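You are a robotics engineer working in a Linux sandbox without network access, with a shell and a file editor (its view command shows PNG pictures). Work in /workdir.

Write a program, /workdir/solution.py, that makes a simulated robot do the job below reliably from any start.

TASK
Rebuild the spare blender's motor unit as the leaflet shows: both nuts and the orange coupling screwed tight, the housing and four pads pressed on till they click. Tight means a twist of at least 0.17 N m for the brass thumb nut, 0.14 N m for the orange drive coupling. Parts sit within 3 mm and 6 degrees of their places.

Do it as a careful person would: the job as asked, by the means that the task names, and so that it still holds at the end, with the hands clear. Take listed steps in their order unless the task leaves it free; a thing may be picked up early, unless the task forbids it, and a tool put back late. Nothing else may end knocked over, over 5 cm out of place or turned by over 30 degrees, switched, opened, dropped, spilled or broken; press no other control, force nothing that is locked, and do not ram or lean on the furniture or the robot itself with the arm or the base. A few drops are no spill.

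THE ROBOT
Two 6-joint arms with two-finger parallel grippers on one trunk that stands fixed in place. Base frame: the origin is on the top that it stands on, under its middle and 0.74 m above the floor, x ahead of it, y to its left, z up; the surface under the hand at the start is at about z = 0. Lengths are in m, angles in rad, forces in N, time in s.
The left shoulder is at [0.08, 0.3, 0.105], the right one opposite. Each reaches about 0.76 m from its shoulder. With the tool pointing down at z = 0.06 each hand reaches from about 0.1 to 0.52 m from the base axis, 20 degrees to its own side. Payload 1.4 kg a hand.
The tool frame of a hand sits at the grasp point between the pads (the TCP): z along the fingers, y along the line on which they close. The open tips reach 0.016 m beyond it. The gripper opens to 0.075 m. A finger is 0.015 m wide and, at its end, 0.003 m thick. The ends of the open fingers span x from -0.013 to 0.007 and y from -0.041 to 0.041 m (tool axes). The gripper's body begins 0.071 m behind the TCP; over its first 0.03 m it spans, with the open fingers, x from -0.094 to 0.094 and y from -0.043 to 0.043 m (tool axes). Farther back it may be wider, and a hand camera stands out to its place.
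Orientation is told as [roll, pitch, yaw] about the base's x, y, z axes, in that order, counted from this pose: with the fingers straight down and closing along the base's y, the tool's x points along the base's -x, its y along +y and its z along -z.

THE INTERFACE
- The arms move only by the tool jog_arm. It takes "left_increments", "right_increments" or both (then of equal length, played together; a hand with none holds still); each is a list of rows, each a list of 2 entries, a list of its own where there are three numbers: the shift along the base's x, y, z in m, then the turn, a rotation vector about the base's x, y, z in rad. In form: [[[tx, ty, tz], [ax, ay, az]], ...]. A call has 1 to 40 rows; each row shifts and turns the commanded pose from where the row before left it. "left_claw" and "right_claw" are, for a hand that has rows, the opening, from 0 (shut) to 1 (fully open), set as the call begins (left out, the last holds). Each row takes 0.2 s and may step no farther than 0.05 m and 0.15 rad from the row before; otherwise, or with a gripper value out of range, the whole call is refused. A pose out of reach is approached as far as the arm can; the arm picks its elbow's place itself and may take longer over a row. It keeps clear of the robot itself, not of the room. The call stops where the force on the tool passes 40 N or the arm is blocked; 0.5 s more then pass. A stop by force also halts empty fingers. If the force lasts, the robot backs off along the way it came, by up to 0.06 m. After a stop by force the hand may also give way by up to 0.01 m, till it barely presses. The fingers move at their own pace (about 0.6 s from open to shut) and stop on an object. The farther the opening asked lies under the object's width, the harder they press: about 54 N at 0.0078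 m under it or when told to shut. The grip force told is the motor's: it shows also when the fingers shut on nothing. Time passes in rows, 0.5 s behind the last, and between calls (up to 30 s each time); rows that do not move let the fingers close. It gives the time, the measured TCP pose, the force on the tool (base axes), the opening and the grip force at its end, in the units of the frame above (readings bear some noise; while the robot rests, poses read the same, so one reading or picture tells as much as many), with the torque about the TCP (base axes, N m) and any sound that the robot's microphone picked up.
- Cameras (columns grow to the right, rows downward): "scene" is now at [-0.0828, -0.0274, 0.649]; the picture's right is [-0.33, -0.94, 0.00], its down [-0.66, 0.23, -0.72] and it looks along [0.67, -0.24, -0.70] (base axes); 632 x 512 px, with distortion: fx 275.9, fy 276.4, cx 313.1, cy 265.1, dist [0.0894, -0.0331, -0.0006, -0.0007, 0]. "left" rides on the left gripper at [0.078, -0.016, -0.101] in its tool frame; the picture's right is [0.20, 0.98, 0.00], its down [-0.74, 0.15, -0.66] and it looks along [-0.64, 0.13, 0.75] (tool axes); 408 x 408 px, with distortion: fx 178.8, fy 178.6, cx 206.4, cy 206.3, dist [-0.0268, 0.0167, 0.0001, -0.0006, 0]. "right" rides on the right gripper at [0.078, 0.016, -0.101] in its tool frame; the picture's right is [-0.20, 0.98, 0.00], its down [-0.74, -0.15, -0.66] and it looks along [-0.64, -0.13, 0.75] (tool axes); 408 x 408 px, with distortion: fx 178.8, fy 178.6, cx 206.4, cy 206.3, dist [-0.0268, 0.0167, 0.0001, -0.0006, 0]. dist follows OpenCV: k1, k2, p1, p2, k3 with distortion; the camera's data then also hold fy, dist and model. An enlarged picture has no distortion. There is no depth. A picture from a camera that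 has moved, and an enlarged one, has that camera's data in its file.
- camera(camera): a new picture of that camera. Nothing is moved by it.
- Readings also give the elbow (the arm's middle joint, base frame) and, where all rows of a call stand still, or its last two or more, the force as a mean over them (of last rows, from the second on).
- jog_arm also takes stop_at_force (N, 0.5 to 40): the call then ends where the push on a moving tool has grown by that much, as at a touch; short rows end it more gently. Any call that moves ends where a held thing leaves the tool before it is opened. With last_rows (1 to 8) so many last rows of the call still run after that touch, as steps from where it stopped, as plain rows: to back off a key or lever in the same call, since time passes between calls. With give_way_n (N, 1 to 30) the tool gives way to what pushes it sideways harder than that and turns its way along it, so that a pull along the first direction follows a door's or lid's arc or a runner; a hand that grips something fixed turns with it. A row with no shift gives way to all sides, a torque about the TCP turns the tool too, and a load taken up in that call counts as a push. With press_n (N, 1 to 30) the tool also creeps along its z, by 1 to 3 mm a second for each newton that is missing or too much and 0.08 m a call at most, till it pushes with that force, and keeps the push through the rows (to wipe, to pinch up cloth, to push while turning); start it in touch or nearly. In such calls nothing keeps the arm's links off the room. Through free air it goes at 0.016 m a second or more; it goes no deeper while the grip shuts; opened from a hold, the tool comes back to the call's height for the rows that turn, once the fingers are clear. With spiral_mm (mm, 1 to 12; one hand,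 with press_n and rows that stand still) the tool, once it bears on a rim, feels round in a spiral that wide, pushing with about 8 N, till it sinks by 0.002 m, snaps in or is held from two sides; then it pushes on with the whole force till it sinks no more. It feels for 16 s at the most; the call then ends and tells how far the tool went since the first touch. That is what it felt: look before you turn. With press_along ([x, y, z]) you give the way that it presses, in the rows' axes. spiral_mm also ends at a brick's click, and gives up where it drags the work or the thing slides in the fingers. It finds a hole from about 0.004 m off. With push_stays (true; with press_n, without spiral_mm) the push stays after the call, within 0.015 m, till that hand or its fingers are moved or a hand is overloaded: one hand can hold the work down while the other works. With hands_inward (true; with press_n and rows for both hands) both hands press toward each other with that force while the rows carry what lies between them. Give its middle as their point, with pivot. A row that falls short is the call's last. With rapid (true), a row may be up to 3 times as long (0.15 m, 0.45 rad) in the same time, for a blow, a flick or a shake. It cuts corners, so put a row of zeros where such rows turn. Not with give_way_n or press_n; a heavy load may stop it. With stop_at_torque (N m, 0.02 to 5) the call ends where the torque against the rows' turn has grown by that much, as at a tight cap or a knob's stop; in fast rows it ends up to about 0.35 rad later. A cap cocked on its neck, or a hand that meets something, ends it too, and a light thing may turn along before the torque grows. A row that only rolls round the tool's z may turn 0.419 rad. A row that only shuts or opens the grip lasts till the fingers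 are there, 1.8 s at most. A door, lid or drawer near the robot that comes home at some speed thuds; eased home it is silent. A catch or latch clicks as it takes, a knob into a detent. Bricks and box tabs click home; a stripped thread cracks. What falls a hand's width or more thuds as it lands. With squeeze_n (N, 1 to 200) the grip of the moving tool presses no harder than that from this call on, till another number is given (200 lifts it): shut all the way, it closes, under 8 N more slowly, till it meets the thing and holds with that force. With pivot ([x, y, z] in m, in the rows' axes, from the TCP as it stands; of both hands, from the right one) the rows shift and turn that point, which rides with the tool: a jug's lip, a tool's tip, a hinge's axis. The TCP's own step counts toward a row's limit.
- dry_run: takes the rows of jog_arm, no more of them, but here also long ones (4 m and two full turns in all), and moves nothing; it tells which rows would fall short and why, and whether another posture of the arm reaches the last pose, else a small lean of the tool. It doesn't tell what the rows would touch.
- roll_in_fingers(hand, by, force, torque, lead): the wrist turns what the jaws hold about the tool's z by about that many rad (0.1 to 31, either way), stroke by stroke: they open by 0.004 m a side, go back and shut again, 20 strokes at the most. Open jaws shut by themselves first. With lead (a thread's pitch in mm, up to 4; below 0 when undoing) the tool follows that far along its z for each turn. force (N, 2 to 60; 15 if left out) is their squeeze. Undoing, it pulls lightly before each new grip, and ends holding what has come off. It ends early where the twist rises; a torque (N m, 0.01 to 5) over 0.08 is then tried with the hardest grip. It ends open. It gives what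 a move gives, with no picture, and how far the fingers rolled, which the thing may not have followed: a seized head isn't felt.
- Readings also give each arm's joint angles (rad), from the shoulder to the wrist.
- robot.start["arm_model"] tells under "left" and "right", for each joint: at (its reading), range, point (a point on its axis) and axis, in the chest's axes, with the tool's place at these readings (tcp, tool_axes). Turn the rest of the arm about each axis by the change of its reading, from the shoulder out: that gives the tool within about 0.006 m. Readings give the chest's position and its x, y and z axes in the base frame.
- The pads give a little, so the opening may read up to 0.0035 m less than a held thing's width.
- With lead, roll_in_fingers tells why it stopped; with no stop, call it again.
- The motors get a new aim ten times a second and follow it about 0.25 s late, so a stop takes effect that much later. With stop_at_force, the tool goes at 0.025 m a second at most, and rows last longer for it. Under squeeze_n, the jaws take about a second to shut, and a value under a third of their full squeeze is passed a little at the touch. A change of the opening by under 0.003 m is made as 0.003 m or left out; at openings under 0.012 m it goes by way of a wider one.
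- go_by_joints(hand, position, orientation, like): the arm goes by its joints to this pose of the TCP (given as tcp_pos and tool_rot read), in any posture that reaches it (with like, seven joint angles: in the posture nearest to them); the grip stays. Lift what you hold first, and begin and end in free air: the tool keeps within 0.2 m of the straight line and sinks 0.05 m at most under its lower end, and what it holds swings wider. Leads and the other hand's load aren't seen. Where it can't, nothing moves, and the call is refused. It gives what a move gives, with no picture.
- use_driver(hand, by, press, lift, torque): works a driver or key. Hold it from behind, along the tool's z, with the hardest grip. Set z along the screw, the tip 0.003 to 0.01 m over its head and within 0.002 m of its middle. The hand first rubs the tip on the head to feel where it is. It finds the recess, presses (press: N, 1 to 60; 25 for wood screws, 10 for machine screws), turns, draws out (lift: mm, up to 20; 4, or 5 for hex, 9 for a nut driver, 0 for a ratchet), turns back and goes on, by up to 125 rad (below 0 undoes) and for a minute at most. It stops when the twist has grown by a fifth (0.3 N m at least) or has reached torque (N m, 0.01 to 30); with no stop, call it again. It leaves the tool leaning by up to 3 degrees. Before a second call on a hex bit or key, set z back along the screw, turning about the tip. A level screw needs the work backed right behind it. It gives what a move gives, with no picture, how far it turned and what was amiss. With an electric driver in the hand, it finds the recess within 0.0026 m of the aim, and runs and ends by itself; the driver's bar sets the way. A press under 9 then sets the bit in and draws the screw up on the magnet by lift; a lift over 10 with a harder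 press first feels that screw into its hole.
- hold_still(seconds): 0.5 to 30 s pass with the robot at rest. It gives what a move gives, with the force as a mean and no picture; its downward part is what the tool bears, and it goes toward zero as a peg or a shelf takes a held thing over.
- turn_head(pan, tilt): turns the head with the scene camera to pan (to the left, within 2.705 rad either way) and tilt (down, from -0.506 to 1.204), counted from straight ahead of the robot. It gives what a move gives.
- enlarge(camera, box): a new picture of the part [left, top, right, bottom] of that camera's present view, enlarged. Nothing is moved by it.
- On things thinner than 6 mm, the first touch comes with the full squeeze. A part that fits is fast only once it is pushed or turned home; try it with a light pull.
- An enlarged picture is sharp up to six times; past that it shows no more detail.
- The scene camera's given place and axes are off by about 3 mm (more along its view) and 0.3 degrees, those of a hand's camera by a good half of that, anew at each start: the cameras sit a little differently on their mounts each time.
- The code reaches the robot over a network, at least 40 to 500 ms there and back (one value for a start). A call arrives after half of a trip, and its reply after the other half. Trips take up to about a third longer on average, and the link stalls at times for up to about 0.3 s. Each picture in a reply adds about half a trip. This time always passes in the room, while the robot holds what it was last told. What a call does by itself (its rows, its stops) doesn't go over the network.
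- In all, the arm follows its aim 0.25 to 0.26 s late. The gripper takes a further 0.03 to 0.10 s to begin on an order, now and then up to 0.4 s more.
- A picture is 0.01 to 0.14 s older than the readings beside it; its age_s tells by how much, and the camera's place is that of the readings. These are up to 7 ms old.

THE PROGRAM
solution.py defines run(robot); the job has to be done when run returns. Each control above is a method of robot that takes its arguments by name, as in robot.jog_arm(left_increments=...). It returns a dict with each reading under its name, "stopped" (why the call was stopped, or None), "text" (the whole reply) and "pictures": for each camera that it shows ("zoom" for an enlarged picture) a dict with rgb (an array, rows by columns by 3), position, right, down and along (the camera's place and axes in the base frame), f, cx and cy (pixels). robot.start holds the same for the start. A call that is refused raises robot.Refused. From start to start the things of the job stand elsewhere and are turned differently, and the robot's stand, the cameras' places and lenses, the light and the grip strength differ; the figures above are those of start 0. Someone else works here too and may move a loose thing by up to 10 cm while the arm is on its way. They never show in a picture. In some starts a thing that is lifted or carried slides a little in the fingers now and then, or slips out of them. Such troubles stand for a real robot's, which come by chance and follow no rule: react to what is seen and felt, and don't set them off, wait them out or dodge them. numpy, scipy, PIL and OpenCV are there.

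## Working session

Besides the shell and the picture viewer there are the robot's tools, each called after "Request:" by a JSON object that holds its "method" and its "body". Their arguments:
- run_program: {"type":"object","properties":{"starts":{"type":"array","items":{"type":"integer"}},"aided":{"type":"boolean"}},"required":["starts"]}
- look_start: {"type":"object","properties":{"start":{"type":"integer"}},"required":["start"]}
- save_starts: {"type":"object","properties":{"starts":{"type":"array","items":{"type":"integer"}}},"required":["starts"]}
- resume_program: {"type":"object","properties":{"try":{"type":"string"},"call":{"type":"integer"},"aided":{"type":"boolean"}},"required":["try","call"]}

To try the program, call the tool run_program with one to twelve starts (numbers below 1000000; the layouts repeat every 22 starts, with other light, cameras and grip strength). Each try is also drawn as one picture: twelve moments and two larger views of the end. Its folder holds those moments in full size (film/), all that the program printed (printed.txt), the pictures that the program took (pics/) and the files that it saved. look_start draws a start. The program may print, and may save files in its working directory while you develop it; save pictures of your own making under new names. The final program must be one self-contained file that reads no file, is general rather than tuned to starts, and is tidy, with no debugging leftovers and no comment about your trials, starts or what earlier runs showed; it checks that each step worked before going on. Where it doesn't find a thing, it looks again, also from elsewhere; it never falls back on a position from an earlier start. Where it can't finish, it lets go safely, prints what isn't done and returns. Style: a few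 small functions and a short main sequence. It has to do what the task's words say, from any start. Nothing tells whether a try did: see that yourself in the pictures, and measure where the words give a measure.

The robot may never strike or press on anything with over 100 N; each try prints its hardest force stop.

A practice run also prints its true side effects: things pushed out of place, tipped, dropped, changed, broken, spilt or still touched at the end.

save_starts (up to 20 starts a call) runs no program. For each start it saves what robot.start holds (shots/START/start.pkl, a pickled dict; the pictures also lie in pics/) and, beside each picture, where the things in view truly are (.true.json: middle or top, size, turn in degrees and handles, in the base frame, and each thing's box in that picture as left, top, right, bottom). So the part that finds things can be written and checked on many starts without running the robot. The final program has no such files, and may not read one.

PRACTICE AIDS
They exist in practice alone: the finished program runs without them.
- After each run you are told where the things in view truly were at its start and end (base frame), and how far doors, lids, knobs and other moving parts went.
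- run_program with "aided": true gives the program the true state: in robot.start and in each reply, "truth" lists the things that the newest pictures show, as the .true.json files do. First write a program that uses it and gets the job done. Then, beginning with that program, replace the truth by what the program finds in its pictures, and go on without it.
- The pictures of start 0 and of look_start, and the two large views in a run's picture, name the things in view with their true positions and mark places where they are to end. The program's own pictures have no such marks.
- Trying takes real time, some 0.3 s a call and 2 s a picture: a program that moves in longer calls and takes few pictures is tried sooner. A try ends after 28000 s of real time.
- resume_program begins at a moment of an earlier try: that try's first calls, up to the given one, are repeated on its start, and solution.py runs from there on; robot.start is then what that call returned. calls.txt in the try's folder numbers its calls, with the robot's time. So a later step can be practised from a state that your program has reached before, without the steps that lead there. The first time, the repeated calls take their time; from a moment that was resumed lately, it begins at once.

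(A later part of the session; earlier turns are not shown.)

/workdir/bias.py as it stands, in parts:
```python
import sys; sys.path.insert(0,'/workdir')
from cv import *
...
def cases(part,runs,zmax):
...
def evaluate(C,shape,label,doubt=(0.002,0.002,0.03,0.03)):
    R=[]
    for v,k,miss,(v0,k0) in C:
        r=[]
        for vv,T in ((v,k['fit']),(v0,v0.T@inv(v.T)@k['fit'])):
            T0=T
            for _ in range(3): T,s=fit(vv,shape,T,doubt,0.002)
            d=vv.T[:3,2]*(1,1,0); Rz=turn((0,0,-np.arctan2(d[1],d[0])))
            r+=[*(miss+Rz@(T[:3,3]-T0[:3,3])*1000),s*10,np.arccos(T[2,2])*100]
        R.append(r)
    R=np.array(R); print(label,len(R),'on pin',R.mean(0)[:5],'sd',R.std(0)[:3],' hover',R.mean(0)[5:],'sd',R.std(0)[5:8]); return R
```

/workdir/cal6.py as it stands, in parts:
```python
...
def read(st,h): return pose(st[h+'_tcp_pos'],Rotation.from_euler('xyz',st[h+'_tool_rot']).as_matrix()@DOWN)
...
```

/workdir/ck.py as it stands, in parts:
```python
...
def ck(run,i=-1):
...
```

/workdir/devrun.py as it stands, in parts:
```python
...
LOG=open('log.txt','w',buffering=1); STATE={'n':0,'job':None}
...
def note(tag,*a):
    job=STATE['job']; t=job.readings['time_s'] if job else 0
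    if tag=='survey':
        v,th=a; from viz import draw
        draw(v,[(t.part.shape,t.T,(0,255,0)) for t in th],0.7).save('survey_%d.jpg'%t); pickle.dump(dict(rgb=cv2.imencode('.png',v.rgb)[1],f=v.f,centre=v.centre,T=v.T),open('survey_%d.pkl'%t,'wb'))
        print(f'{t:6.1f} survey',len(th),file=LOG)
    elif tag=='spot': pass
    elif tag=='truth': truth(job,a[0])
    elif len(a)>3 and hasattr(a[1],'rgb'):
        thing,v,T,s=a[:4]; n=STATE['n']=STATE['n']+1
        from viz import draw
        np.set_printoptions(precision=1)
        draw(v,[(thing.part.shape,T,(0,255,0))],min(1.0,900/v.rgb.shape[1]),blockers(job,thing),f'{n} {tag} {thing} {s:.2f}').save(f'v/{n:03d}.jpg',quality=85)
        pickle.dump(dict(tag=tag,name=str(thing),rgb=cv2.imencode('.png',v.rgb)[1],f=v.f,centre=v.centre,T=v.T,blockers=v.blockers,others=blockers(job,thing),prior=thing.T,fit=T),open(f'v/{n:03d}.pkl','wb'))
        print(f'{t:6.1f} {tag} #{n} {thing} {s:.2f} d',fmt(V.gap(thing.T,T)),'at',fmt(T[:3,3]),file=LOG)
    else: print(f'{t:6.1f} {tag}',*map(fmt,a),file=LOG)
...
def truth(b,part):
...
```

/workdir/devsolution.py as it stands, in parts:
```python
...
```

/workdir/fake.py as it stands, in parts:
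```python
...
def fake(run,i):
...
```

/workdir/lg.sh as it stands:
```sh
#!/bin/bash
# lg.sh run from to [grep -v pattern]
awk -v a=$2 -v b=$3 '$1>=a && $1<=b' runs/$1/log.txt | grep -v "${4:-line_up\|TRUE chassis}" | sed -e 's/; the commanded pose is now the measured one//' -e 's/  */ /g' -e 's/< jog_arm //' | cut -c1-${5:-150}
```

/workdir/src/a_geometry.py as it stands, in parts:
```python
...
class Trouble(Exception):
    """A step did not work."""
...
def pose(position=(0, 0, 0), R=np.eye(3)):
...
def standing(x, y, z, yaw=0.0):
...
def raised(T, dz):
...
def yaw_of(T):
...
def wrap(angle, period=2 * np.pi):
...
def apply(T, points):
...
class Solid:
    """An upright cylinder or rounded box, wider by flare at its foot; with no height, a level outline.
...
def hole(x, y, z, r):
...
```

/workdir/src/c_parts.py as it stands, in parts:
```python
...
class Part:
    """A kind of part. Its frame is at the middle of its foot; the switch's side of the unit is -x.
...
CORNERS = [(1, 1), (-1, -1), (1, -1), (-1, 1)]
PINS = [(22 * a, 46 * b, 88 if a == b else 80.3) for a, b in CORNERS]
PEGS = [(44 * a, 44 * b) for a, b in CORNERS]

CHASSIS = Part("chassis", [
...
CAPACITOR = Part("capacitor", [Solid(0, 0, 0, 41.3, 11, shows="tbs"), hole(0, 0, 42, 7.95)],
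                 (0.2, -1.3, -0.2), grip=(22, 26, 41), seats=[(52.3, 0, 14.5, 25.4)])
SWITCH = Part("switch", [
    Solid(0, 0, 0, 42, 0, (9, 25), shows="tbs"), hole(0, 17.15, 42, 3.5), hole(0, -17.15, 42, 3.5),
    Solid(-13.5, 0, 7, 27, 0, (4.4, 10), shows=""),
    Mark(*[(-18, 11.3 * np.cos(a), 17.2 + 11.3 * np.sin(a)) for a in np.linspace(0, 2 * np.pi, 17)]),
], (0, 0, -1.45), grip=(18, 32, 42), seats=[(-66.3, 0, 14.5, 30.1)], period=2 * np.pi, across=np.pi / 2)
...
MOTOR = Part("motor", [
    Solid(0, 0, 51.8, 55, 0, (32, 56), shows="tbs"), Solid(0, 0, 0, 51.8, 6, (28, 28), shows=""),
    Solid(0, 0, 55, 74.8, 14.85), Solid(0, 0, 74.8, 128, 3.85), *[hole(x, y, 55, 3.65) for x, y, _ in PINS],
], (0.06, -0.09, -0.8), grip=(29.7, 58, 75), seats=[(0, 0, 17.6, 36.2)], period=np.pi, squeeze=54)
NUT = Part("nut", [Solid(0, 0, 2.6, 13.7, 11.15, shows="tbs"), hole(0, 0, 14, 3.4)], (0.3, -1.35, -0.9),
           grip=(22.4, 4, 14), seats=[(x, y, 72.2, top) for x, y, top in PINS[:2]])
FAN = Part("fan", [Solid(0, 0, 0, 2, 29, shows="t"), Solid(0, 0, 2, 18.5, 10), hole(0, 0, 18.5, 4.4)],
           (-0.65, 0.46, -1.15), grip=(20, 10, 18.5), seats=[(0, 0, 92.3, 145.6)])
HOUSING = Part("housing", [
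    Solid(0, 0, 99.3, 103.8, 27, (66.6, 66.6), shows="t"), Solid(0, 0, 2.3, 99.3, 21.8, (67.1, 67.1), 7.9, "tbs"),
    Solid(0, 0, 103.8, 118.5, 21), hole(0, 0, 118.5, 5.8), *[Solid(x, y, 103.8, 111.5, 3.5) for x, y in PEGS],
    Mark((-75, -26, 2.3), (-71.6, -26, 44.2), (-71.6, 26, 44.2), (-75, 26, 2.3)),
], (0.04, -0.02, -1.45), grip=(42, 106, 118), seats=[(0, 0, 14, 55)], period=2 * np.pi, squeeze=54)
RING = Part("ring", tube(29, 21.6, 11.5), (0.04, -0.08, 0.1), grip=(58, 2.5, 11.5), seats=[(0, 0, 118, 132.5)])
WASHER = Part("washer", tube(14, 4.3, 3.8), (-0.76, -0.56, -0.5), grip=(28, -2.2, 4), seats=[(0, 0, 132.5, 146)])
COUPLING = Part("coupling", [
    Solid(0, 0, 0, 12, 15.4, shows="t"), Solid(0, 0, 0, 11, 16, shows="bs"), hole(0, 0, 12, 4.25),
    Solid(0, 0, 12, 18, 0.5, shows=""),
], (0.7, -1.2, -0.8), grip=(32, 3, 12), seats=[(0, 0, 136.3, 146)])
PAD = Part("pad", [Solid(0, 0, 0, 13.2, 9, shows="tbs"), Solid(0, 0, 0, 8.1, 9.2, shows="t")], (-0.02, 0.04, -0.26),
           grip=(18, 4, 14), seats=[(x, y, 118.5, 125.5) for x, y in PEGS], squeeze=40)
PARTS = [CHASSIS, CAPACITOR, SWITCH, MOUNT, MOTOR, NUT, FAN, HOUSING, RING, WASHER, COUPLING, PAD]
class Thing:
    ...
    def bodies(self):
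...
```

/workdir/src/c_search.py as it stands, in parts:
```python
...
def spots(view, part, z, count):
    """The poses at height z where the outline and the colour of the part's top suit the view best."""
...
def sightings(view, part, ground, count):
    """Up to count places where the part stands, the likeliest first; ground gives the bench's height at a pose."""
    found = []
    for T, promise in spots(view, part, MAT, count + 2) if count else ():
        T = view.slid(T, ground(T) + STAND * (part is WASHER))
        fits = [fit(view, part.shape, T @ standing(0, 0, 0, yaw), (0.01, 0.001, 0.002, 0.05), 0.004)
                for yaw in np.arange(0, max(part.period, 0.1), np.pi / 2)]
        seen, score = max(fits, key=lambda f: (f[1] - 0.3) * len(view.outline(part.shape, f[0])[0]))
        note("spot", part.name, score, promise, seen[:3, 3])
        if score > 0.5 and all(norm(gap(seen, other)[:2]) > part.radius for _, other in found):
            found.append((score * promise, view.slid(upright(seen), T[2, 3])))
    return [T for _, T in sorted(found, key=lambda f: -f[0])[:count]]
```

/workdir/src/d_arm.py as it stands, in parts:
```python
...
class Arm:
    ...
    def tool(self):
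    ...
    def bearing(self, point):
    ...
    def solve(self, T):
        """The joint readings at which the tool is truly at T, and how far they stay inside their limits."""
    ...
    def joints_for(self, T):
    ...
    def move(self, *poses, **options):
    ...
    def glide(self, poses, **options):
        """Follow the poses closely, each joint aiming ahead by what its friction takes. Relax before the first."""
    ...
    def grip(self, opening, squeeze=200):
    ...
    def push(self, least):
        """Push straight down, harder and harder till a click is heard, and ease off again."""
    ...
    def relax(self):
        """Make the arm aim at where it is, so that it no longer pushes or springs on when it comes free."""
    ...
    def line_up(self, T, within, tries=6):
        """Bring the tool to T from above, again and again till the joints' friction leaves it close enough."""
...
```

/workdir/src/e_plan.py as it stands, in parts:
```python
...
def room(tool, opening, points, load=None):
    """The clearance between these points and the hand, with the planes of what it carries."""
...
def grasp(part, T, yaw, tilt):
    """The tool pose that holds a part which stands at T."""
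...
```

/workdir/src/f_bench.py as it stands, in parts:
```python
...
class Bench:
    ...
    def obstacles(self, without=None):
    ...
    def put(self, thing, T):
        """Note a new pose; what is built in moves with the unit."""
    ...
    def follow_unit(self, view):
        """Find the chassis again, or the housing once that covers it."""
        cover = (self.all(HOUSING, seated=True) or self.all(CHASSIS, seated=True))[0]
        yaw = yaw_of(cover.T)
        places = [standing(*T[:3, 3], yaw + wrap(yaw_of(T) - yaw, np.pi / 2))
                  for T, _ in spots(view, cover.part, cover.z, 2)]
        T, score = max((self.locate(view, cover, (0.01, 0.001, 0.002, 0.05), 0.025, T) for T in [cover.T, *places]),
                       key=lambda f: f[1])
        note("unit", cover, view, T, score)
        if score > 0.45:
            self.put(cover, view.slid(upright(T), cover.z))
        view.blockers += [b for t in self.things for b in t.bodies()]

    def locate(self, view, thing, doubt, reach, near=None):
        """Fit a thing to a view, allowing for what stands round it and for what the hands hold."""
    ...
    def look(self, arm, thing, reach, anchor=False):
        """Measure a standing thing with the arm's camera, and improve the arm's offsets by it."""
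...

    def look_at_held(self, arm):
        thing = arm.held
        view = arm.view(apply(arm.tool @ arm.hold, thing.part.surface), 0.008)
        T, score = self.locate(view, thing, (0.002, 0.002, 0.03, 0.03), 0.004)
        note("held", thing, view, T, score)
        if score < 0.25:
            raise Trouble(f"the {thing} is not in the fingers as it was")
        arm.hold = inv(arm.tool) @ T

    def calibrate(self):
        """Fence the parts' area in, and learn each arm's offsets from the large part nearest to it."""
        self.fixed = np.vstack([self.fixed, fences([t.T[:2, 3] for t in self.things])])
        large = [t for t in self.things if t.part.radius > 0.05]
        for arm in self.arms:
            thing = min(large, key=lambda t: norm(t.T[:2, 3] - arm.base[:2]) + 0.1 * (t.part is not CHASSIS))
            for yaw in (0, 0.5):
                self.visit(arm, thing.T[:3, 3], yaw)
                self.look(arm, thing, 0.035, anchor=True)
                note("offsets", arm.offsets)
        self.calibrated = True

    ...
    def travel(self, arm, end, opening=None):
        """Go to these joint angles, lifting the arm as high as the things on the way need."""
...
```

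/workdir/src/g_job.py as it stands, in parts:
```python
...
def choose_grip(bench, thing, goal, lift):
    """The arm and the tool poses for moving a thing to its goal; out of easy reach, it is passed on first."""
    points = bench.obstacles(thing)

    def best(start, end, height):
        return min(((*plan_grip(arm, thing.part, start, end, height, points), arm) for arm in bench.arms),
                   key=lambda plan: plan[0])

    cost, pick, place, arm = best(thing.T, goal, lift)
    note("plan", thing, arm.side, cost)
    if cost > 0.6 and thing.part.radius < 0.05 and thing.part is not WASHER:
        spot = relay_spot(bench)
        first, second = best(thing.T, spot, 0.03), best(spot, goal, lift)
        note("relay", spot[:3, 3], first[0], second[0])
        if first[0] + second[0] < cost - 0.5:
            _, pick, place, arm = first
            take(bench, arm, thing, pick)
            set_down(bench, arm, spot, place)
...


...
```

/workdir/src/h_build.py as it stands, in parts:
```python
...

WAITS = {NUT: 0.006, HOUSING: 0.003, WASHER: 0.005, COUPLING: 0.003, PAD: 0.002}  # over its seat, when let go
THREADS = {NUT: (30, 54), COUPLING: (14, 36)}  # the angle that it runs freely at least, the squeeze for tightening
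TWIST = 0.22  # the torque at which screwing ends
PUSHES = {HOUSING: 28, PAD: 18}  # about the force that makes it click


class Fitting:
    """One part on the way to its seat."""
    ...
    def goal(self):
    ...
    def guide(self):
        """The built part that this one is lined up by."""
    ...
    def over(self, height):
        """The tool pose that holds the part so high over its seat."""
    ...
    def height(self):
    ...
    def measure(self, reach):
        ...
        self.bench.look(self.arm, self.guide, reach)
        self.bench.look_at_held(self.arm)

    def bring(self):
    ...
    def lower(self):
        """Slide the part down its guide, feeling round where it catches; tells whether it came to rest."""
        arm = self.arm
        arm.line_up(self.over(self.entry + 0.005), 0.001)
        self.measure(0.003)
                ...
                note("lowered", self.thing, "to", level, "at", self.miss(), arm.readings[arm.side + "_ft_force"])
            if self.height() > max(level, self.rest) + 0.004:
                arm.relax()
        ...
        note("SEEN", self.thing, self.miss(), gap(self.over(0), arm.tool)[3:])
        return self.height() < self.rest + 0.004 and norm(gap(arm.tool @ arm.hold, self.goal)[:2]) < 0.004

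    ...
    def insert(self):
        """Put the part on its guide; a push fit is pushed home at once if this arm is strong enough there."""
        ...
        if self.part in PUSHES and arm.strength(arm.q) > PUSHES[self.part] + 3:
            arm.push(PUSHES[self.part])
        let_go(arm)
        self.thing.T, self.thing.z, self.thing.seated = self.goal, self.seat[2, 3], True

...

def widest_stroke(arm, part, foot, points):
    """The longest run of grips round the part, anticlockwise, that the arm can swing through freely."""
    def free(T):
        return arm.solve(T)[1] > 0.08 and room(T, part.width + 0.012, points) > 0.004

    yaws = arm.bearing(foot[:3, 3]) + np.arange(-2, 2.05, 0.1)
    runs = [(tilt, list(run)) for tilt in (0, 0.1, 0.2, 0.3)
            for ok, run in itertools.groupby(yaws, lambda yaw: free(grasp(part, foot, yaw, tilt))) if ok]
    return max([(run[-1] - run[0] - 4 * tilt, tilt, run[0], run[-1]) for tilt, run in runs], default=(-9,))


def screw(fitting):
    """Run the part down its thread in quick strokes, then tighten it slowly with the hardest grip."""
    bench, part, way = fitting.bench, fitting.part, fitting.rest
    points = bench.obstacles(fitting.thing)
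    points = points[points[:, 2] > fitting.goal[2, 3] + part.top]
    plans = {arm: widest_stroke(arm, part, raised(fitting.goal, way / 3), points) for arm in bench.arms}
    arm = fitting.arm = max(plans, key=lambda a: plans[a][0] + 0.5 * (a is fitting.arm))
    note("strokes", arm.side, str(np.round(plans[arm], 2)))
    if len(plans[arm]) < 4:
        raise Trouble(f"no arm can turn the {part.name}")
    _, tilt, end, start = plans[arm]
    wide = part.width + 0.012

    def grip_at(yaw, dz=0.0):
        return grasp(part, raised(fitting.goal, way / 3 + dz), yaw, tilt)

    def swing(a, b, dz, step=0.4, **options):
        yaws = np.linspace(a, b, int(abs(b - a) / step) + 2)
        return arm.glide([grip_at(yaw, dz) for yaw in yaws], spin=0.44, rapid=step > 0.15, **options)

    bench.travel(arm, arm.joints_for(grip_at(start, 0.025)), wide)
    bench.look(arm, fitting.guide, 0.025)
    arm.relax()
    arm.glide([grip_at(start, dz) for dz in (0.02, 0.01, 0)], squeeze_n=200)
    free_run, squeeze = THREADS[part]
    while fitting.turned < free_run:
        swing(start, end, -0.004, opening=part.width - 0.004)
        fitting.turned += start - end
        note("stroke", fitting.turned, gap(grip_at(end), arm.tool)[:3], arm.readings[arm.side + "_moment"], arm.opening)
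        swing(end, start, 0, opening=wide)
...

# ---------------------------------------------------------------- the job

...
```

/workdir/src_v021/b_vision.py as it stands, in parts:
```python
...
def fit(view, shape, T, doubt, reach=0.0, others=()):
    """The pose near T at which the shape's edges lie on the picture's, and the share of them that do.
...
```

View /tmp/a.png

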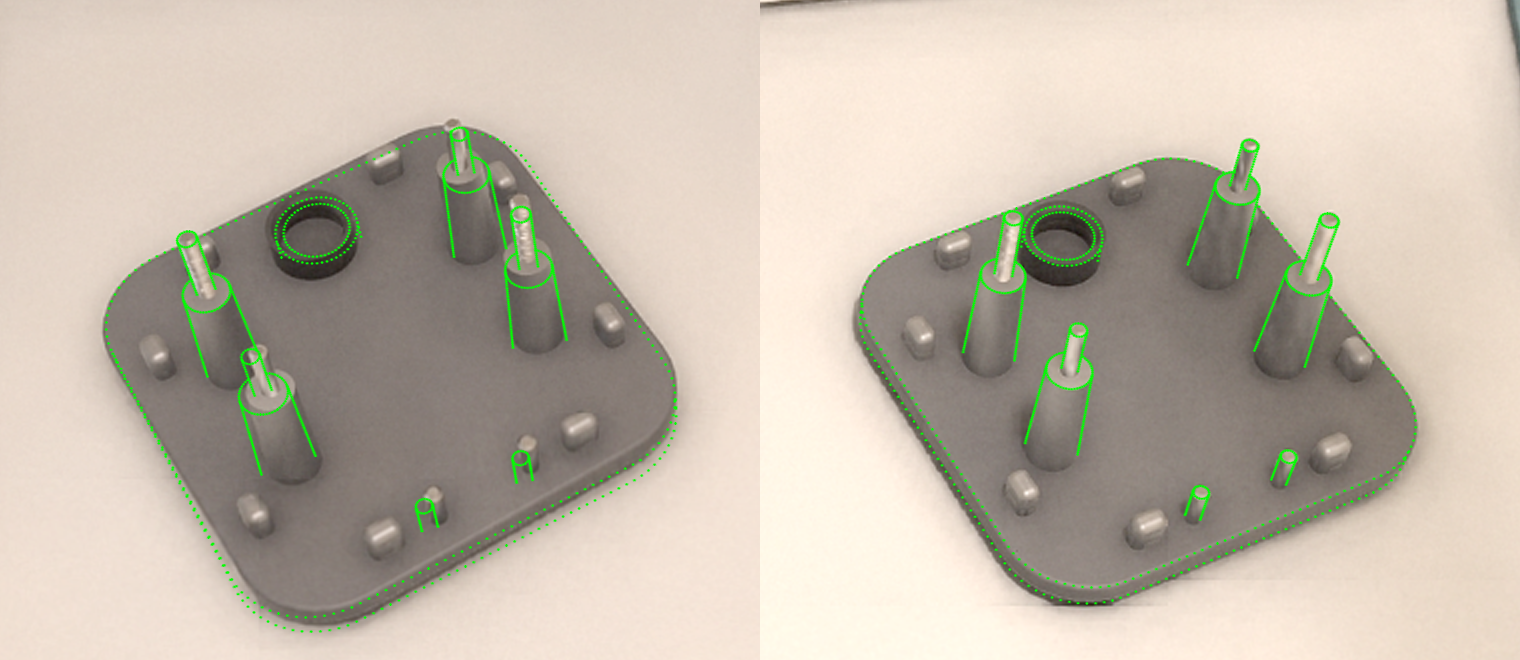

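```bash
cd /workdir && export OMP_NUM_THREADS=1 OPENBLAS_NUM_THREADS=1; rm -rf src_v022; cp -r src src_v022; cat > ed.py <<'EOF'
def sub(f,a,b):
    p='/workdir/src/'+f; s=open(p).read(); assert s.count(a)==1,(f,a,s.count(a)); open(p,'w').write(s.replace(a,b))
def between(f,a,b,new):
    p='/workdir/src/'+f; s=open(p).read(); i=s.index(a); j=s.index(b,i); open(p,'w').write(s[:i]+new+s[j:])
EOF
python - <<'EOF'
import sys; sys.path.insert(0,'/workdir')
from ed import *
between('c_parts.py','NUT = Part','FAN = Part','''NUT = Part("nut", [
    Solid(0, 0, 13.4, 14, 11, shows="t"), Solid(0, 0, 3.9, 13.4, 11.45, shows="bs"), hole(0, 0, 14, 3.35),
    Solid(0, 0, 0, 3.9, 7.1, shows="b"),
], (0.3, -1.35, -0.9), grip=(22.8, 4, 14), seats=[(x, y, 72.2, top) for x, y, top in PINS[:2]])
''')
sub('c_parts.py','for x, y in PEGS], squeeze=40)','for x, y in PEGS], squeeze=12)')
sub('c_parts.py','PEGS = [(44 * a, 44 * b) for a, b in CORNERS]','PEGS = [(44 * a, 44 * b) for a, b in CORNERS]\nPEG = [Solid(0, 0, 0.3, 6.6, 3.6, shows="bs"), hole(0, 0, 7.6, 2.6)]')
sub('c_search.py','''        fits = [fit(view, part.shape, T @ standing(0, 0, 0, yaw), (0.01, 0.001, 0.002, 0.05), 0.004)
                for yaw in np.arange(0, max(part.period, 0.1), np.pi / 2)]
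''','''        fits = [(T @ standing(0, 0, 0, yaw), 0) for yaw in np.arange(0, max(part.period, 0.1), np.pi / 2)]
        for _ in range(2):
            fits = [fit(view, part.shape, near, (0.01, 0.005, 0.01, 0.05), 0.004) for near, _ in fits]
''')
between('f_bench.py','        yaw = yaw_of(cover.T)\n','        note("unit"','''        places = [cover.T] + [T @ standing(0, 0, 0, yaw) for T, _ in spots(view, cover.part, cover.z, 2)
                              for yaw in np.arange(4) * np.pi / 2]
        T, score = max((self.locate(view, cover, (0.01, 0.003, 0.005, 0.05), 0.012, T) for T in places),
                       key=lambda f: f[1] - 0.04 * min(1, abs(gap(f[0], cover.T)[5])))
''')
between('f_bench.py','    def look_at_held','    def calibrate','''    def look_at_held(self, arm):
        """Measure how the held thing sits in the fingers, leaving out its sides, which they squash."""
        thing = arm.held
        view = arm.view(apply(arm.tool @ arm.hold, thing.part.surface), 0.008)
        view.blockers = [planes - (0, 0, 0, 0.002) for planes in view.blockers]
        T, score = self.locate(view, thing, (0.002, 0.002, 0.02, 0.03), 0.004)
        note("held", thing, view, T, score)
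        if score < 0.25:
            raise Trouble(f"the {thing} is not in the fingers as it was")
        thing.T, arm.hold = T, inv(arm.tool) @ T
        return view

''')
sub('g_job.py','cost - 0.5:','cost - 0.25:')
sub('h_build.py','NUT: 0.006, HOUSING: 0.003, WASHER: 0.005, COUPLING: 0.003, PAD: 0.002','NUT: 0.007, HOUSING: 0.003, WASHER: 0.005, COUPLING: 0.005, PAD: 0.002')
sub('h_build.py','''        self.bench.look_at_held(self.arm)
''','''        view = self.bench.look_at_held(self.arm)
        if self.part is PAD:
            T, score = fit(view, PEG, self.goal, (0.002, 0.0003, 0.002, 0.002), 0.002, self.thing.bodies())
            note("peg", score, gap(self.goal, T)[:3])
            if score > 0.5:
                self.bench.put(self.guide, pose(gap(self.goal, T)[:3]) @ self.guide.T)
''')
sub('h_build.py','''        arm = self.arm
        arm.line_up(self.over(self.entry + 0.005), 0.001)''','''        arm, margin = self.arm, min(0.004, (self.entry - self.rest) / 2)
        arm.line_up(self.over(self.entry + 0.007), 0.001)''')
sub('h_build.py','if self.height() > max(level, self.rest) + 0.004:','if self.height() > max(level, self.rest) + margin:')
sub('h_build.py','return self.height() < self.rest + 0.004 and','return self.height() < self.rest + margin and')
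sub('h_build.py','''        for _ in range(3):
            if self.lower()''','''        for _ in range(4):
            if self.lower()''')
sub('h_build.py','''            arm.push(PUSHES[self.part])
        let_go''','''            arm.grip(0, 2.2 * PUSHES[self.part])
            arm.push(PUSHES[self.part])
        let_go''')
EOF
cat > /tmp/t.py <<'EOF'
import sys; sys.path.insert(0,'/workdir')
from ck import *
import io,contextlib
def ws(arm,part,foot,points,c,w):
    def free(T): return arm.solve(T)[1] > 0.08 and arm.solve(raised(T,0.025))[1]>0 and room(raised(T,-0.003), part.width + w, points) > c
    yaws = arm.bearing(foot[:3, 3]) + np.arange(-2, 2.05, 0.1)
    runs = [(tilt, list(run)) for tilt in (0, 0.1, 0.2, 0.3)
            for ok, run in itertools.groupby(yaws, lambda yaw: free(grasp(part, foot, yaw, tilt))) if ok]
    return max([(run[-1] - run[0] - 2 * tilt, tilt, run[0], run[-1]) for tilt, run in runs], default=(-9,0,0,0))
for run in ['022_start%d'%s for s in (4,8,9,12,17)]+['021_start%d'%s for s in (2,6,11,21)]:
    with contextlib.redirect_stdout(io.StringIO()): b=ck(run,4)
    out=[]
    for k in (0,1):
        f=Fitting(b,NUT,*NUT.seats[k]); pts=b.obstacles(); pts=pts[pts[:,2]>f.goal[2,3]+NUT.top]
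        for c in (0.006,0.008):
            out.append(' '.join('%s%.1f/%.1f'%(a.side[0],p[3]-p[2],p[1]) for a in b.arms for p in [ws(a,NUT,raised(f.goal,0.002),pts,c,0.010)]))
    print(run,' | '.join(out))
EOF
python /tmp/t.py; cat > /tmp/t2.py <<'EOF'
import sys,copy; sys.path.insert(0,'/workdir')
from bias import *
def fat(C,g):
    out=[]
    for v,k,miss,(v0,k0) in C:
        a,b=copy.copy(v),copy.copy(v0)
        for w in (a,b): w.blockers=[p-(0,0,0,g) for p in w.blockers]
        out.append((a,k,miss,(b,k0)))
    return out
for part in (NUT,CAPACITOR,SWITCH,MOTOR,FAN,RING,WASHER,COUPLING):
    C=cases(part.name,['022'],8)
    for g in (0,0.002): evaluate(fat(C,g),part.shape,f'{part.name} {g}',(0.002,0.002,0.02,0.03))
EOF
python /tmp/t2.py
```

```text
022_start4 l0.0/0.0 r0.0/0.0 | l0.0/0.0 r0.0/0.0 | l0.0/0.0 r1.4/0.0 | l0.0/0.0 r1.3/0.0
022_start8 l0.0/0.0 r0.0/0.0 | l0.0/0.0 r0.0/0.0 | l0.0/0.0 r1.8/0.3 | l0.0/0.0 r1.6/0.3
022_start9 l0.0/0.0 r0.0/0.0 | l0.0/0.0 r0.0/0.0 | l0.0/0.0 r1.7/0.3 | l0.0/0.0 r1.6/0.3
022_start12 l0.0/0.0 r0.0/0.0 | l0.0/0.0 r0.0/0.0 | l0.0/0.0 r1.8/0.3 | l0.0/0.0 r1.6/0.3
022_start17 l0.0/0.0 r0.0/0.0 | l0.0/0.0 r0.0/0.0 | l0.0/0.0 r1.7/0.3 | l0.0/0.0 r1.6/0.3
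021_start2 l0.0/0.0 r0.0/0.0 | l0.0/0.0 r0.0/0.0 | l2.2/0.0 r1.8/0.3 | l2.1/0.0 r1.6/0.3
021_start6 l0.0/0.0 r0.0/0.0 | l0.0/0.0 r0.0/0.0 | l1.9/0.0 r1.8/0.3 | l1.8/0.0 r1.6/0.3
021_start11 l0.0/0.0 r0.0/0.0 | l0.0/0.0 r0.0/0.0 | l2.0/0.0 r1.8/0.3 | l1.9/0.0 r1.6/0.3
021_start21 l0.0/0.0 r0.0/0.0 | l0.0/0.0 r0.0/0.0 | l1.6/0.0 r1.8/0.3 | l1.5/0.0 r1.6/0.3
nut 0 17 on pin [ 0.15 -0.35  7.5   8.44  0.85] sd [0.42 0.11 0.27]  hover [ 0.3  -0.29  7.39  8.32  0.9 ] sd [0.47 0.11 0.55]
nut 0.002 17 on pin [ 0.22 -0.31  7.42  8.74  0.71] sd [0.4  0.12 0.28]  hover [ 0.4  -0.26  7.29  8.74  0.87] sd [0.41 0.11 0.6 ]
capacitor 0 9 on pin [-0.02 -0.13  1.91  5.32  1.08] sd [0.35 0.28 0.28]  hover [ 1.28 -0.22  1.58  6.83  1.04] sd [0.32 0.29 0.41]
capacitor 0.002 9 on pin [ 0.02 -0.15  2.19  5.3   1.34] sd [0.3  0.29 0.34]  hover [ 1.09 -0.22  1.77  6.94  1.45] sd [0.35 0.26 0.43]
switch 0 9 on pin [ 0.1  -0.47 -0.18  7.94  0.65] sd [0.45 0.3  0.17]  hover [ 0.06 -0.46 -0.18  7.9   0.53] sd [0.37 0.3  0.08]
switch 0.002 9 on pin [ 0.07 -0.49 -0.14  7.93  0.68] sd [0.44 0.31 0.16]  hover [ 0.04 -0.48 -0.12  7.91  0.52] sd [0.38 0.3  0.08]
motor 0 9 on pin [-0.46  0.02  0.77  7.39  0.68] sd [0.48 0.31 0.17]  hover [-0.4   0.02  0.75  7.84  0.39] sd [0.45 0.31 0.2 ]
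motor 0.002 9 on pin [-0.46  0.04  0.78  7.58  0.68] sd [0.49 0.31 0.17]  hover [-0.44  0.04  0.77  8.11  0.39] sd [0.48 0.32 0.18]
fan 0 7 on pin [-0.39 -0.58  1.09  6.47  0.54] sd [0.22 0.12 0.12]  hover [-0.36 -0.59  1.08  7.03  0.4 ] sd [0.19 0.14 0.15]
fan 0.002 7 on pin [-0.39 -0.56  1.14  6.24  0.62] sd [0.24 0.13 0.14]  hover [-0.36 -0.57  1.1   6.8   0.49] sd [0.2  0.14 0.15]
ring 0 7 on pin [-0.3  -0.24  1.91  7.49  0.97] sd [0.28 0.45 0.28]  hover [-0.41 -0.23  1.97  7.01  0.85] sd [0.31 0.44 0.29]
ring 0.002 7 on pin [-0.31 -0.24  1.93  7.45  0.95] sd [0.27 0.45 0.28]  hover [-0.45 -0.22  2.01  7.01  0.84] sd [0.31 0.44 0.29]
washer 0 7 on pin [-0.38 -0.09  5.73  7.65  1.78] sd [0.57 0.46 1.09]  hover [-0.58 -0.06  5.97  6.62  0.82] sd [0.7  0.45 0.99]
washer 0.002 7 on pin [-0.19 -0.08  5.55  7.23  2.03] sd [0.58 0.47 1.22]  hover [-0.61 -0.05  6.01  6.47  0.81] sd [0.63 0.45 1.02]
coupling 0 7 on pin [-0.58  0.19  5.32  7.13  0.42] sd [0.52 0.66 0.3 ]  hover [-0.34  0.24  5.05  7.14  0.38] sd [0.59 0.71 0.83]
coupling 0.002 7 on pin [-0.6   0.19  5.34  7.24  0.44] sd [0.52 0.66 0.3 ]  hover [-0.37  0.24  5.08  7.49  0.42] sd [0.59 0.71 0.83]
```

```bash
cd /workdir && for s in 4 9 10 12 14 16 17; do echo -n "$s: "; grep -h "strokes\|tighten\| stroke \|TRUE nut\|TRUE coupling" runs/022_start$s/log.txt | sed -e 's/  */ /g' | awk '$2=="strokes"{printf "\n   S"; q=1} $2=="stroke"{t=$3; o=$NF} $2=="tighten"{if(q) printf "[%s %s] ",t,o; q=0; printf "%.2f(%s %s) ",$3,$(NF-1),$NF}'; echo; done | sed 's/\]\( 0\.0[0-9]*)\)/\1/g' | cut -c1-200; ./lg.sh 022_start4 455 520 | grep -v "TRUE" | tail -12
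```

```text
4: 
   S[30.8 0.0218] 2.79(0.04 0.0202) 0.21(-0.03 0.0218) 2.79(0.07 0.0202) 2.73(0.59 0.0202) 0.54(0.02 0.0202) 2.39(0.05 0.0211) 0.00(0.06 0.0208) 
   S[31.5 0.0218] 2.09(0.08 0.0205) 1.54(-0.03 0.0214) 2.09(0.13 0.0218) 1.25(-0.07 0.0202) 0.05(-0.09 0.0218) 
   S[15.6 0.031] 0.07(-0.1 0.0294) 0.40(-0.06 0.0298) 
9: 
   S[33 0.0206] 3.29(-0.05 0.0202) 3.27(0.33 0.0202) 0.29(-0.04 0.0202) 0.43(-0.03 0.0201) 
   S[30 0.0206] 0.12(-0.09 0.0219) 2.44(-0.04 0.0206) 2.98(0.09 0.0204) 2.96(-0.07 0.0219) 1.37(-0.08 0.0202) -0.01(0.02 0.0214) 
   S[14.4 0.0296] 2.40(0.08 0.0304) 2.40(0.05 0.0304) 0.06(-0.09 0.0298) 0.37(-0.06 0.0298) 
10: 
   S[33 0.0208] 0.44(-0.04 0.0204) 0.21(-0.05 0.0216) 
   S[31.9 0.0208] 0.06(-0.02 0.0215) 2.88(0.11 0.0204) 2.88(0.15 0.0204) 0.04(-0.16 0.0218) 0.03(-0.01 0.0213) 
   S[17 0.0306] 2.12(0.0 0.0307) 0.04(-0.04 0.0309) 
12: 
   S[32 0.0209] 0.36(0.01 0.0204) 0.32(-0.06 0.0217) 
   S[30.6 0.0209] 1.79(0.07 0.0204) 1.79(0.08 0.0215) 1.78(0.09 0.0217) 1.79(0.08 0.0204) 0.82(-0.07 0.0203) 0.10(-0.12 0.0204) 
   S[16 0.0308] 3.19(0.1 0.0306) 2.64(-0.11 0.0306) 0.05(-0.09 0.0307) 
14: 
   S[32 0.0208] 3.19(0.04 0.0204) 0.36(-0.06 0.0204) 0.10(-0.09 0.0218) 
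   S[30.6 0.0208] 1.70(0.07 0.0204) 1.70(0.06 0.0204) 1.70(0.1 0.0204) 1.69(0.04 0.0204) 1.71(0.1 0.0204) 1.69(0.1 0.0204) 0.41(-0.03 0.0204) 0.04(-0.16 0.0216) 
   S[14.4 0.0309] 3.59(0.1 0.03) 3.09(-0.04 0.0309) 0.02(-0.11 0.0311) 
16: 
   S[33 0.0218] 2.79(-0.03 0.0205) 2.58(0.0 0.0218) 0.38(0.06 0.0205) 
   S[30 0.0221] 2.99(0.12 0.0215) 2.99(0.06 0.0205) 2.60(-0.02 0.0205) 1.02(-0.01 0.0205) 0.13(-0.12 0.0201) 
   S[15.6 0.0307] 0.05(-0.03 0.031) 2.58(0.07 0.031) 2.48(-0.05 0.0294) 0.02(-0.2 0.0307) 
17: 
   S[30 0.0207] 2.99(0.08 0.0205) 0.19(-0.04 0.0211) 2.83(-0.07 0.0203) 0.47(-0.04 0.0216) 
   S[30.4 0.0207] 1.90(0.1 0.0214) 1.90(0.07 0.0212) 1.89(0.11 0.0203) 1.89(0.12 0.0218) 0.56(0.04 0.0209) 0.06(-0.15 0.0218) 
   S[15.6 0.0304] 0.11(-0.08 0.0311) 2.58(0.04 0.031) 0.47(-0.06 0.0293) 0.33(-0.02 0.0311) 
 457.9 stroke 22.4 [-1. -2. -1.1] [-0.1, 0.11, 0.09] 0.0208
 462.9 stroke 25.2 [-0.4 -2.1 -0.7] [0.08, -0.04, 0.09] 0.0221
 467.8 stroke 28 [ 0.3 -2.3 -1.4] [-0.13, 0.16, 0.06] 0.0208
 472.7 stroke 30.8 [-1.1 -2.1 -1.7] [-0.08, 0.05, 0.09] 0.0218
 485.0 tighten 2.795 [ 0.1 -2.5 -1.5 -13.6 -8.7 0. ] [-0.17, 0.02, 0.04] 0.0202
 489.5 stopped in row 5 (right hand): the torque grew by the amount asked
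 491.1 tighten 0.2086 [ 0.6 -0.2 0.1 6.2 0.4 -0. ] [0.09, -0.14, -0.03] 0.0218
 502.2 tighten 2.792 [ 0.5 -2.6 -3.2 -11.1 -6.3 -0. ] [-0.23, 0.22, 0.07] 0.0202
 516.1 tighten 2.725 [-0.3 -2.2 -1.7 -9.4 -4.6 -0. ] [0.15, -0.14, 0.59] 0.0202
```

```bash
cd /workdir && export OMP_NUM_THREADS=1 OPENBLAS_NUM_THREADS=1; python - <<'EOF'
import sys; sys.path.insert(0,'/workdir')
from ed import *
between('h_build.py','def widest_stroke','# ---------------------------------------------------------------- the job','''def widest_stroke(arm, part, foot, points):
    """The worth, tilt, start and end of the best clockwise swing round the part that the arm can make freely."""
    def free(T):
        return (arm.solve(T)[1] > 0.08 and arm.solve(raised(T, 0.025))[1] > 0
                and room(raised(T, -0.003), part.width + SLACK, points) > 0.008)

    yaws = arm.bearing(foot[:3, 3]) + np.arange(2, -2.05, -0.1)
    runs = [(tilt, list(run)[:26]) for tilt in (0, 0.1, 0.2, 0.3, 0.4)
            for ok, run in itertools.groupby(yaws, lambda yaw: free(grasp(part, foot, yaw, tilt))) if ok]
    return max([(run[0] - run[-1] - 2 * tilt, tilt, run[0], run[-1]) for tilt, run in runs if len(run) > 5],
               default=(-9, 0, 0, 0))


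class Screwing:
    """One arm turning a part down its thread, stroke by stroke."""

    def __init__(self, fitting):
        self.fitting, self.part = fitting, fitting.part
        points = fitting.bench.obstacles(fitting.thing)
        points = points[points[:, 2] > fitting.goal[2, 3] + self.part.top + 0.003]
        plans = {arm: widest_stroke(arm, self.part, raised(fitting.goal, 0.002), points) for arm in fitting.bench.arms}
        self.arm = fitting.arm = max(plans, key=lambda arm: plans[arm][0] + 0.5 * (arm is fitting.arm))
        worth, self.tilt, self.start, self.end = plans[self.arm]
        note("strokes", self.arm.side, str(np.round(plans[self.arm], 2)))
        if worth < -1:
            raise Trouble(f"no arm can turn the {self.part.name}")

    @property
    def heading(self):
        middle = (self.start + self.end) / 2
        return middle + wrap(yaw_of(self.arm.tool @ pose(R=DOWN)) - middle)

    def grip_at(self, yaw, dz=0.0):
        return grasp(self.part, raised(self.fitting.goal, 0.002 + dz), yaw, self.tilt)

    def swing(self, to, dz, step=0.35, **options):
        yaws = np.linspace(self.heading, to, int(abs(to - self.heading) / step) + 2)
        return self.arm.glide([self.grip_at(yaw, dz) for yaw in yaws], spin=0.44, rapid=step > 0.15, **options)

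    def tighten(self):
        """A slow stroke with a hard grip. The joints' friction can feign a stop, so it takes three on the spot."""
        self.arm.grip(0, THREADS[self.part][1])
        marks = [self.heading]
        while marks[-1] > self.end + 0.15:
            stopped = self.swing(self.end, -0.002, 0.05 if marks[1:] else 0.1, stop_at_torque=TWIST)
            marks.append(self.heading if "torque" in stopped else self.end)
            note("tighten", marks[-2] - self.heading, "torque" in stopped, self.arm.readings[self.arm.side + "_moment"], self.arm.opening)
            if len(marks) > 3 and marks[-4] - marks[-1] < 0.25:
                return "torque" in stopped
        return False

    def run(self):
        """Run the part down in quick strokes, then tighten it."""
        fitting, arm, width = self.fitting, self.arm, self.part.width
        fitting.bench.travel(arm, arm.joints_for(self.grip_at(self.start, 0.025)), width + SLACK)
        fitting.bench.look(arm, fitting.guide, 0.025)
        arm.relax()
        arm.glide([self.grip_at(self.start, dz) for dz in (0.02, 0.01, 0)], squeeze_n=200)
        for _ in range(int(70 / (self.start - self.end))):
            quick = fitting.turned < THREADS[self.part][0]
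            if quick:
                self.swing(self.end, -0.004, opening=width - 0.0045)
            else:
                fitting.fast = self.tighten()
            fitting.turned += self.start - self.heading
            note("stroke", fitting.turned, gap(self.grip_at(self.heading), arm.tool)[:3], arm.readings[arm.side + "_moment"], arm.opening)
            astray = arm.opening < width - 0.0038 or norm(gap(self.grip_at(self.heading), arm.tool)[:3]) > 0.012
            if astray or not quick:
                arm.grip(width + SLACK)
            if not quick or _ % 4 == 0: note("yaw", fitting.thing)  # dev
            if astray or fitting.fast:
                break
            self.swing(self.start, 0, opening=width + SLACK)
        arm.move(raised(arm.tool, 0.022), pace=0.01)
        if not fitting.fast:
            raise Trouble(f"the {self.part.name} does not come tight")


''')
sub('h_build.py','        screw(fitting)','        Screwing(fitting).run()')
sub('h_build.py','THREADS = {NUT: (30, 54), COUPLING: (14, 36)}','THREADS = {NUT: (36, 54), COUPLING: (17, 36)}')
sub('h_build.py','''TWIST = 0.22  # the torque at which screwing ends
''','''TWIST = 0.22  # the torque at which screwing ends
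SLACK = 0.01  # how far the fingers open between strokes
''')
s=open('devrun.py').read()
s=s.replace("""    elif tag=='truth': truth(job,a[0])
""","""    elif tag=='truth': truth(job,a[0])
    elif tag=='yaw':
        if 'truth' in job.robot.start:
            arm=min(job.arms,key=lambda a:a.tool[2,3]); r=job.robot.camera(camera=arm.side).get('truth',[])
            r=[x for x in r if a[0].part.name in x['name'] and np.linalg.norm(np.array(x['centre'][:2])-a[0].T[:2,3])<0.035]
            print(f'{t:6.1f} YAW',*[(x['yaw'],x['foot_top_z'][0]) for x in r],file=LOG)
""")
open('devrun.py','w').write(s)
EOF
cat > /tmp/t.py <<'EOF'
import sys; sys.path.insert(0,'/workdir')
from fake import *
import io,contextlib
builtins.note=lambda t,*a: print(*a,end=' | ') if t in('strokes',) else 0
for run in ['022_start%d'%s for s in (4,8,9,12,17)]+['021_start%d'%s for s in (2,6,11,21)]:
    print(run,end=' ')
    for part,k,i in ((NUT,0,3),(NUT,1,4),(COUPLING,0,6)):
        with contextlib.redirect_stdout(io.StringIO()): b,r=fake(run,i if run!='022_start8' else min(i,5))
        f=Fitting(b,part,*part.seats[k]); f.thing=None; f.arm=b.arms[run[:3]=='022' or part is COUPLING]
        if part is COUPLING: b.things=[t for t in b.things if t.part is not MOTOR]
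        try: s=Screwing(f); r.n=-1000; s.run()
        except Trouble as t: print(r.n+1000,end=' ')
    print()
EOF
python /tmp/t.py; sed -i 's/^FORGET=.*/FORGET={}/' devsolution.py; cp devsolution.py solution.py
```

```text
022_start4 right [2.  0.  2.4 0.4] | 103 right [ 1.4  0.4  2.  -0.2] | 93 right [ 2.   0.2  1.5 -0.9] | Traceback (most recent call last):
  File "/tmp/t.py", line 11, in <module>
    try: s=Screwing(f); r.n=-1000; s.run()
                                   ~~~~~^^
  File "/workdir/src/h_build.py", line 204, in run
    fitting.bench.look(arm, fitting.guide, 0.025)
                            ^^^^^^^^^^^^^
  File "/workdir/src/h_build.py", line 28, in guide
    return self.bench.built(GUIDES.get(self.part, CHASSIS))
           ~~~~~~~~~~~~~~~~^^^^^^^^^^^^^^^^^^^^^^^^^^^^^^^^
  File "/workdir/src/f_bench.py", line 30, in built
    return self.all(part, seated=True)[0]
           ~~~~~~~~~~~~~~~~~~~~~~~~~~~^^^
IndexError: list index out of range
```

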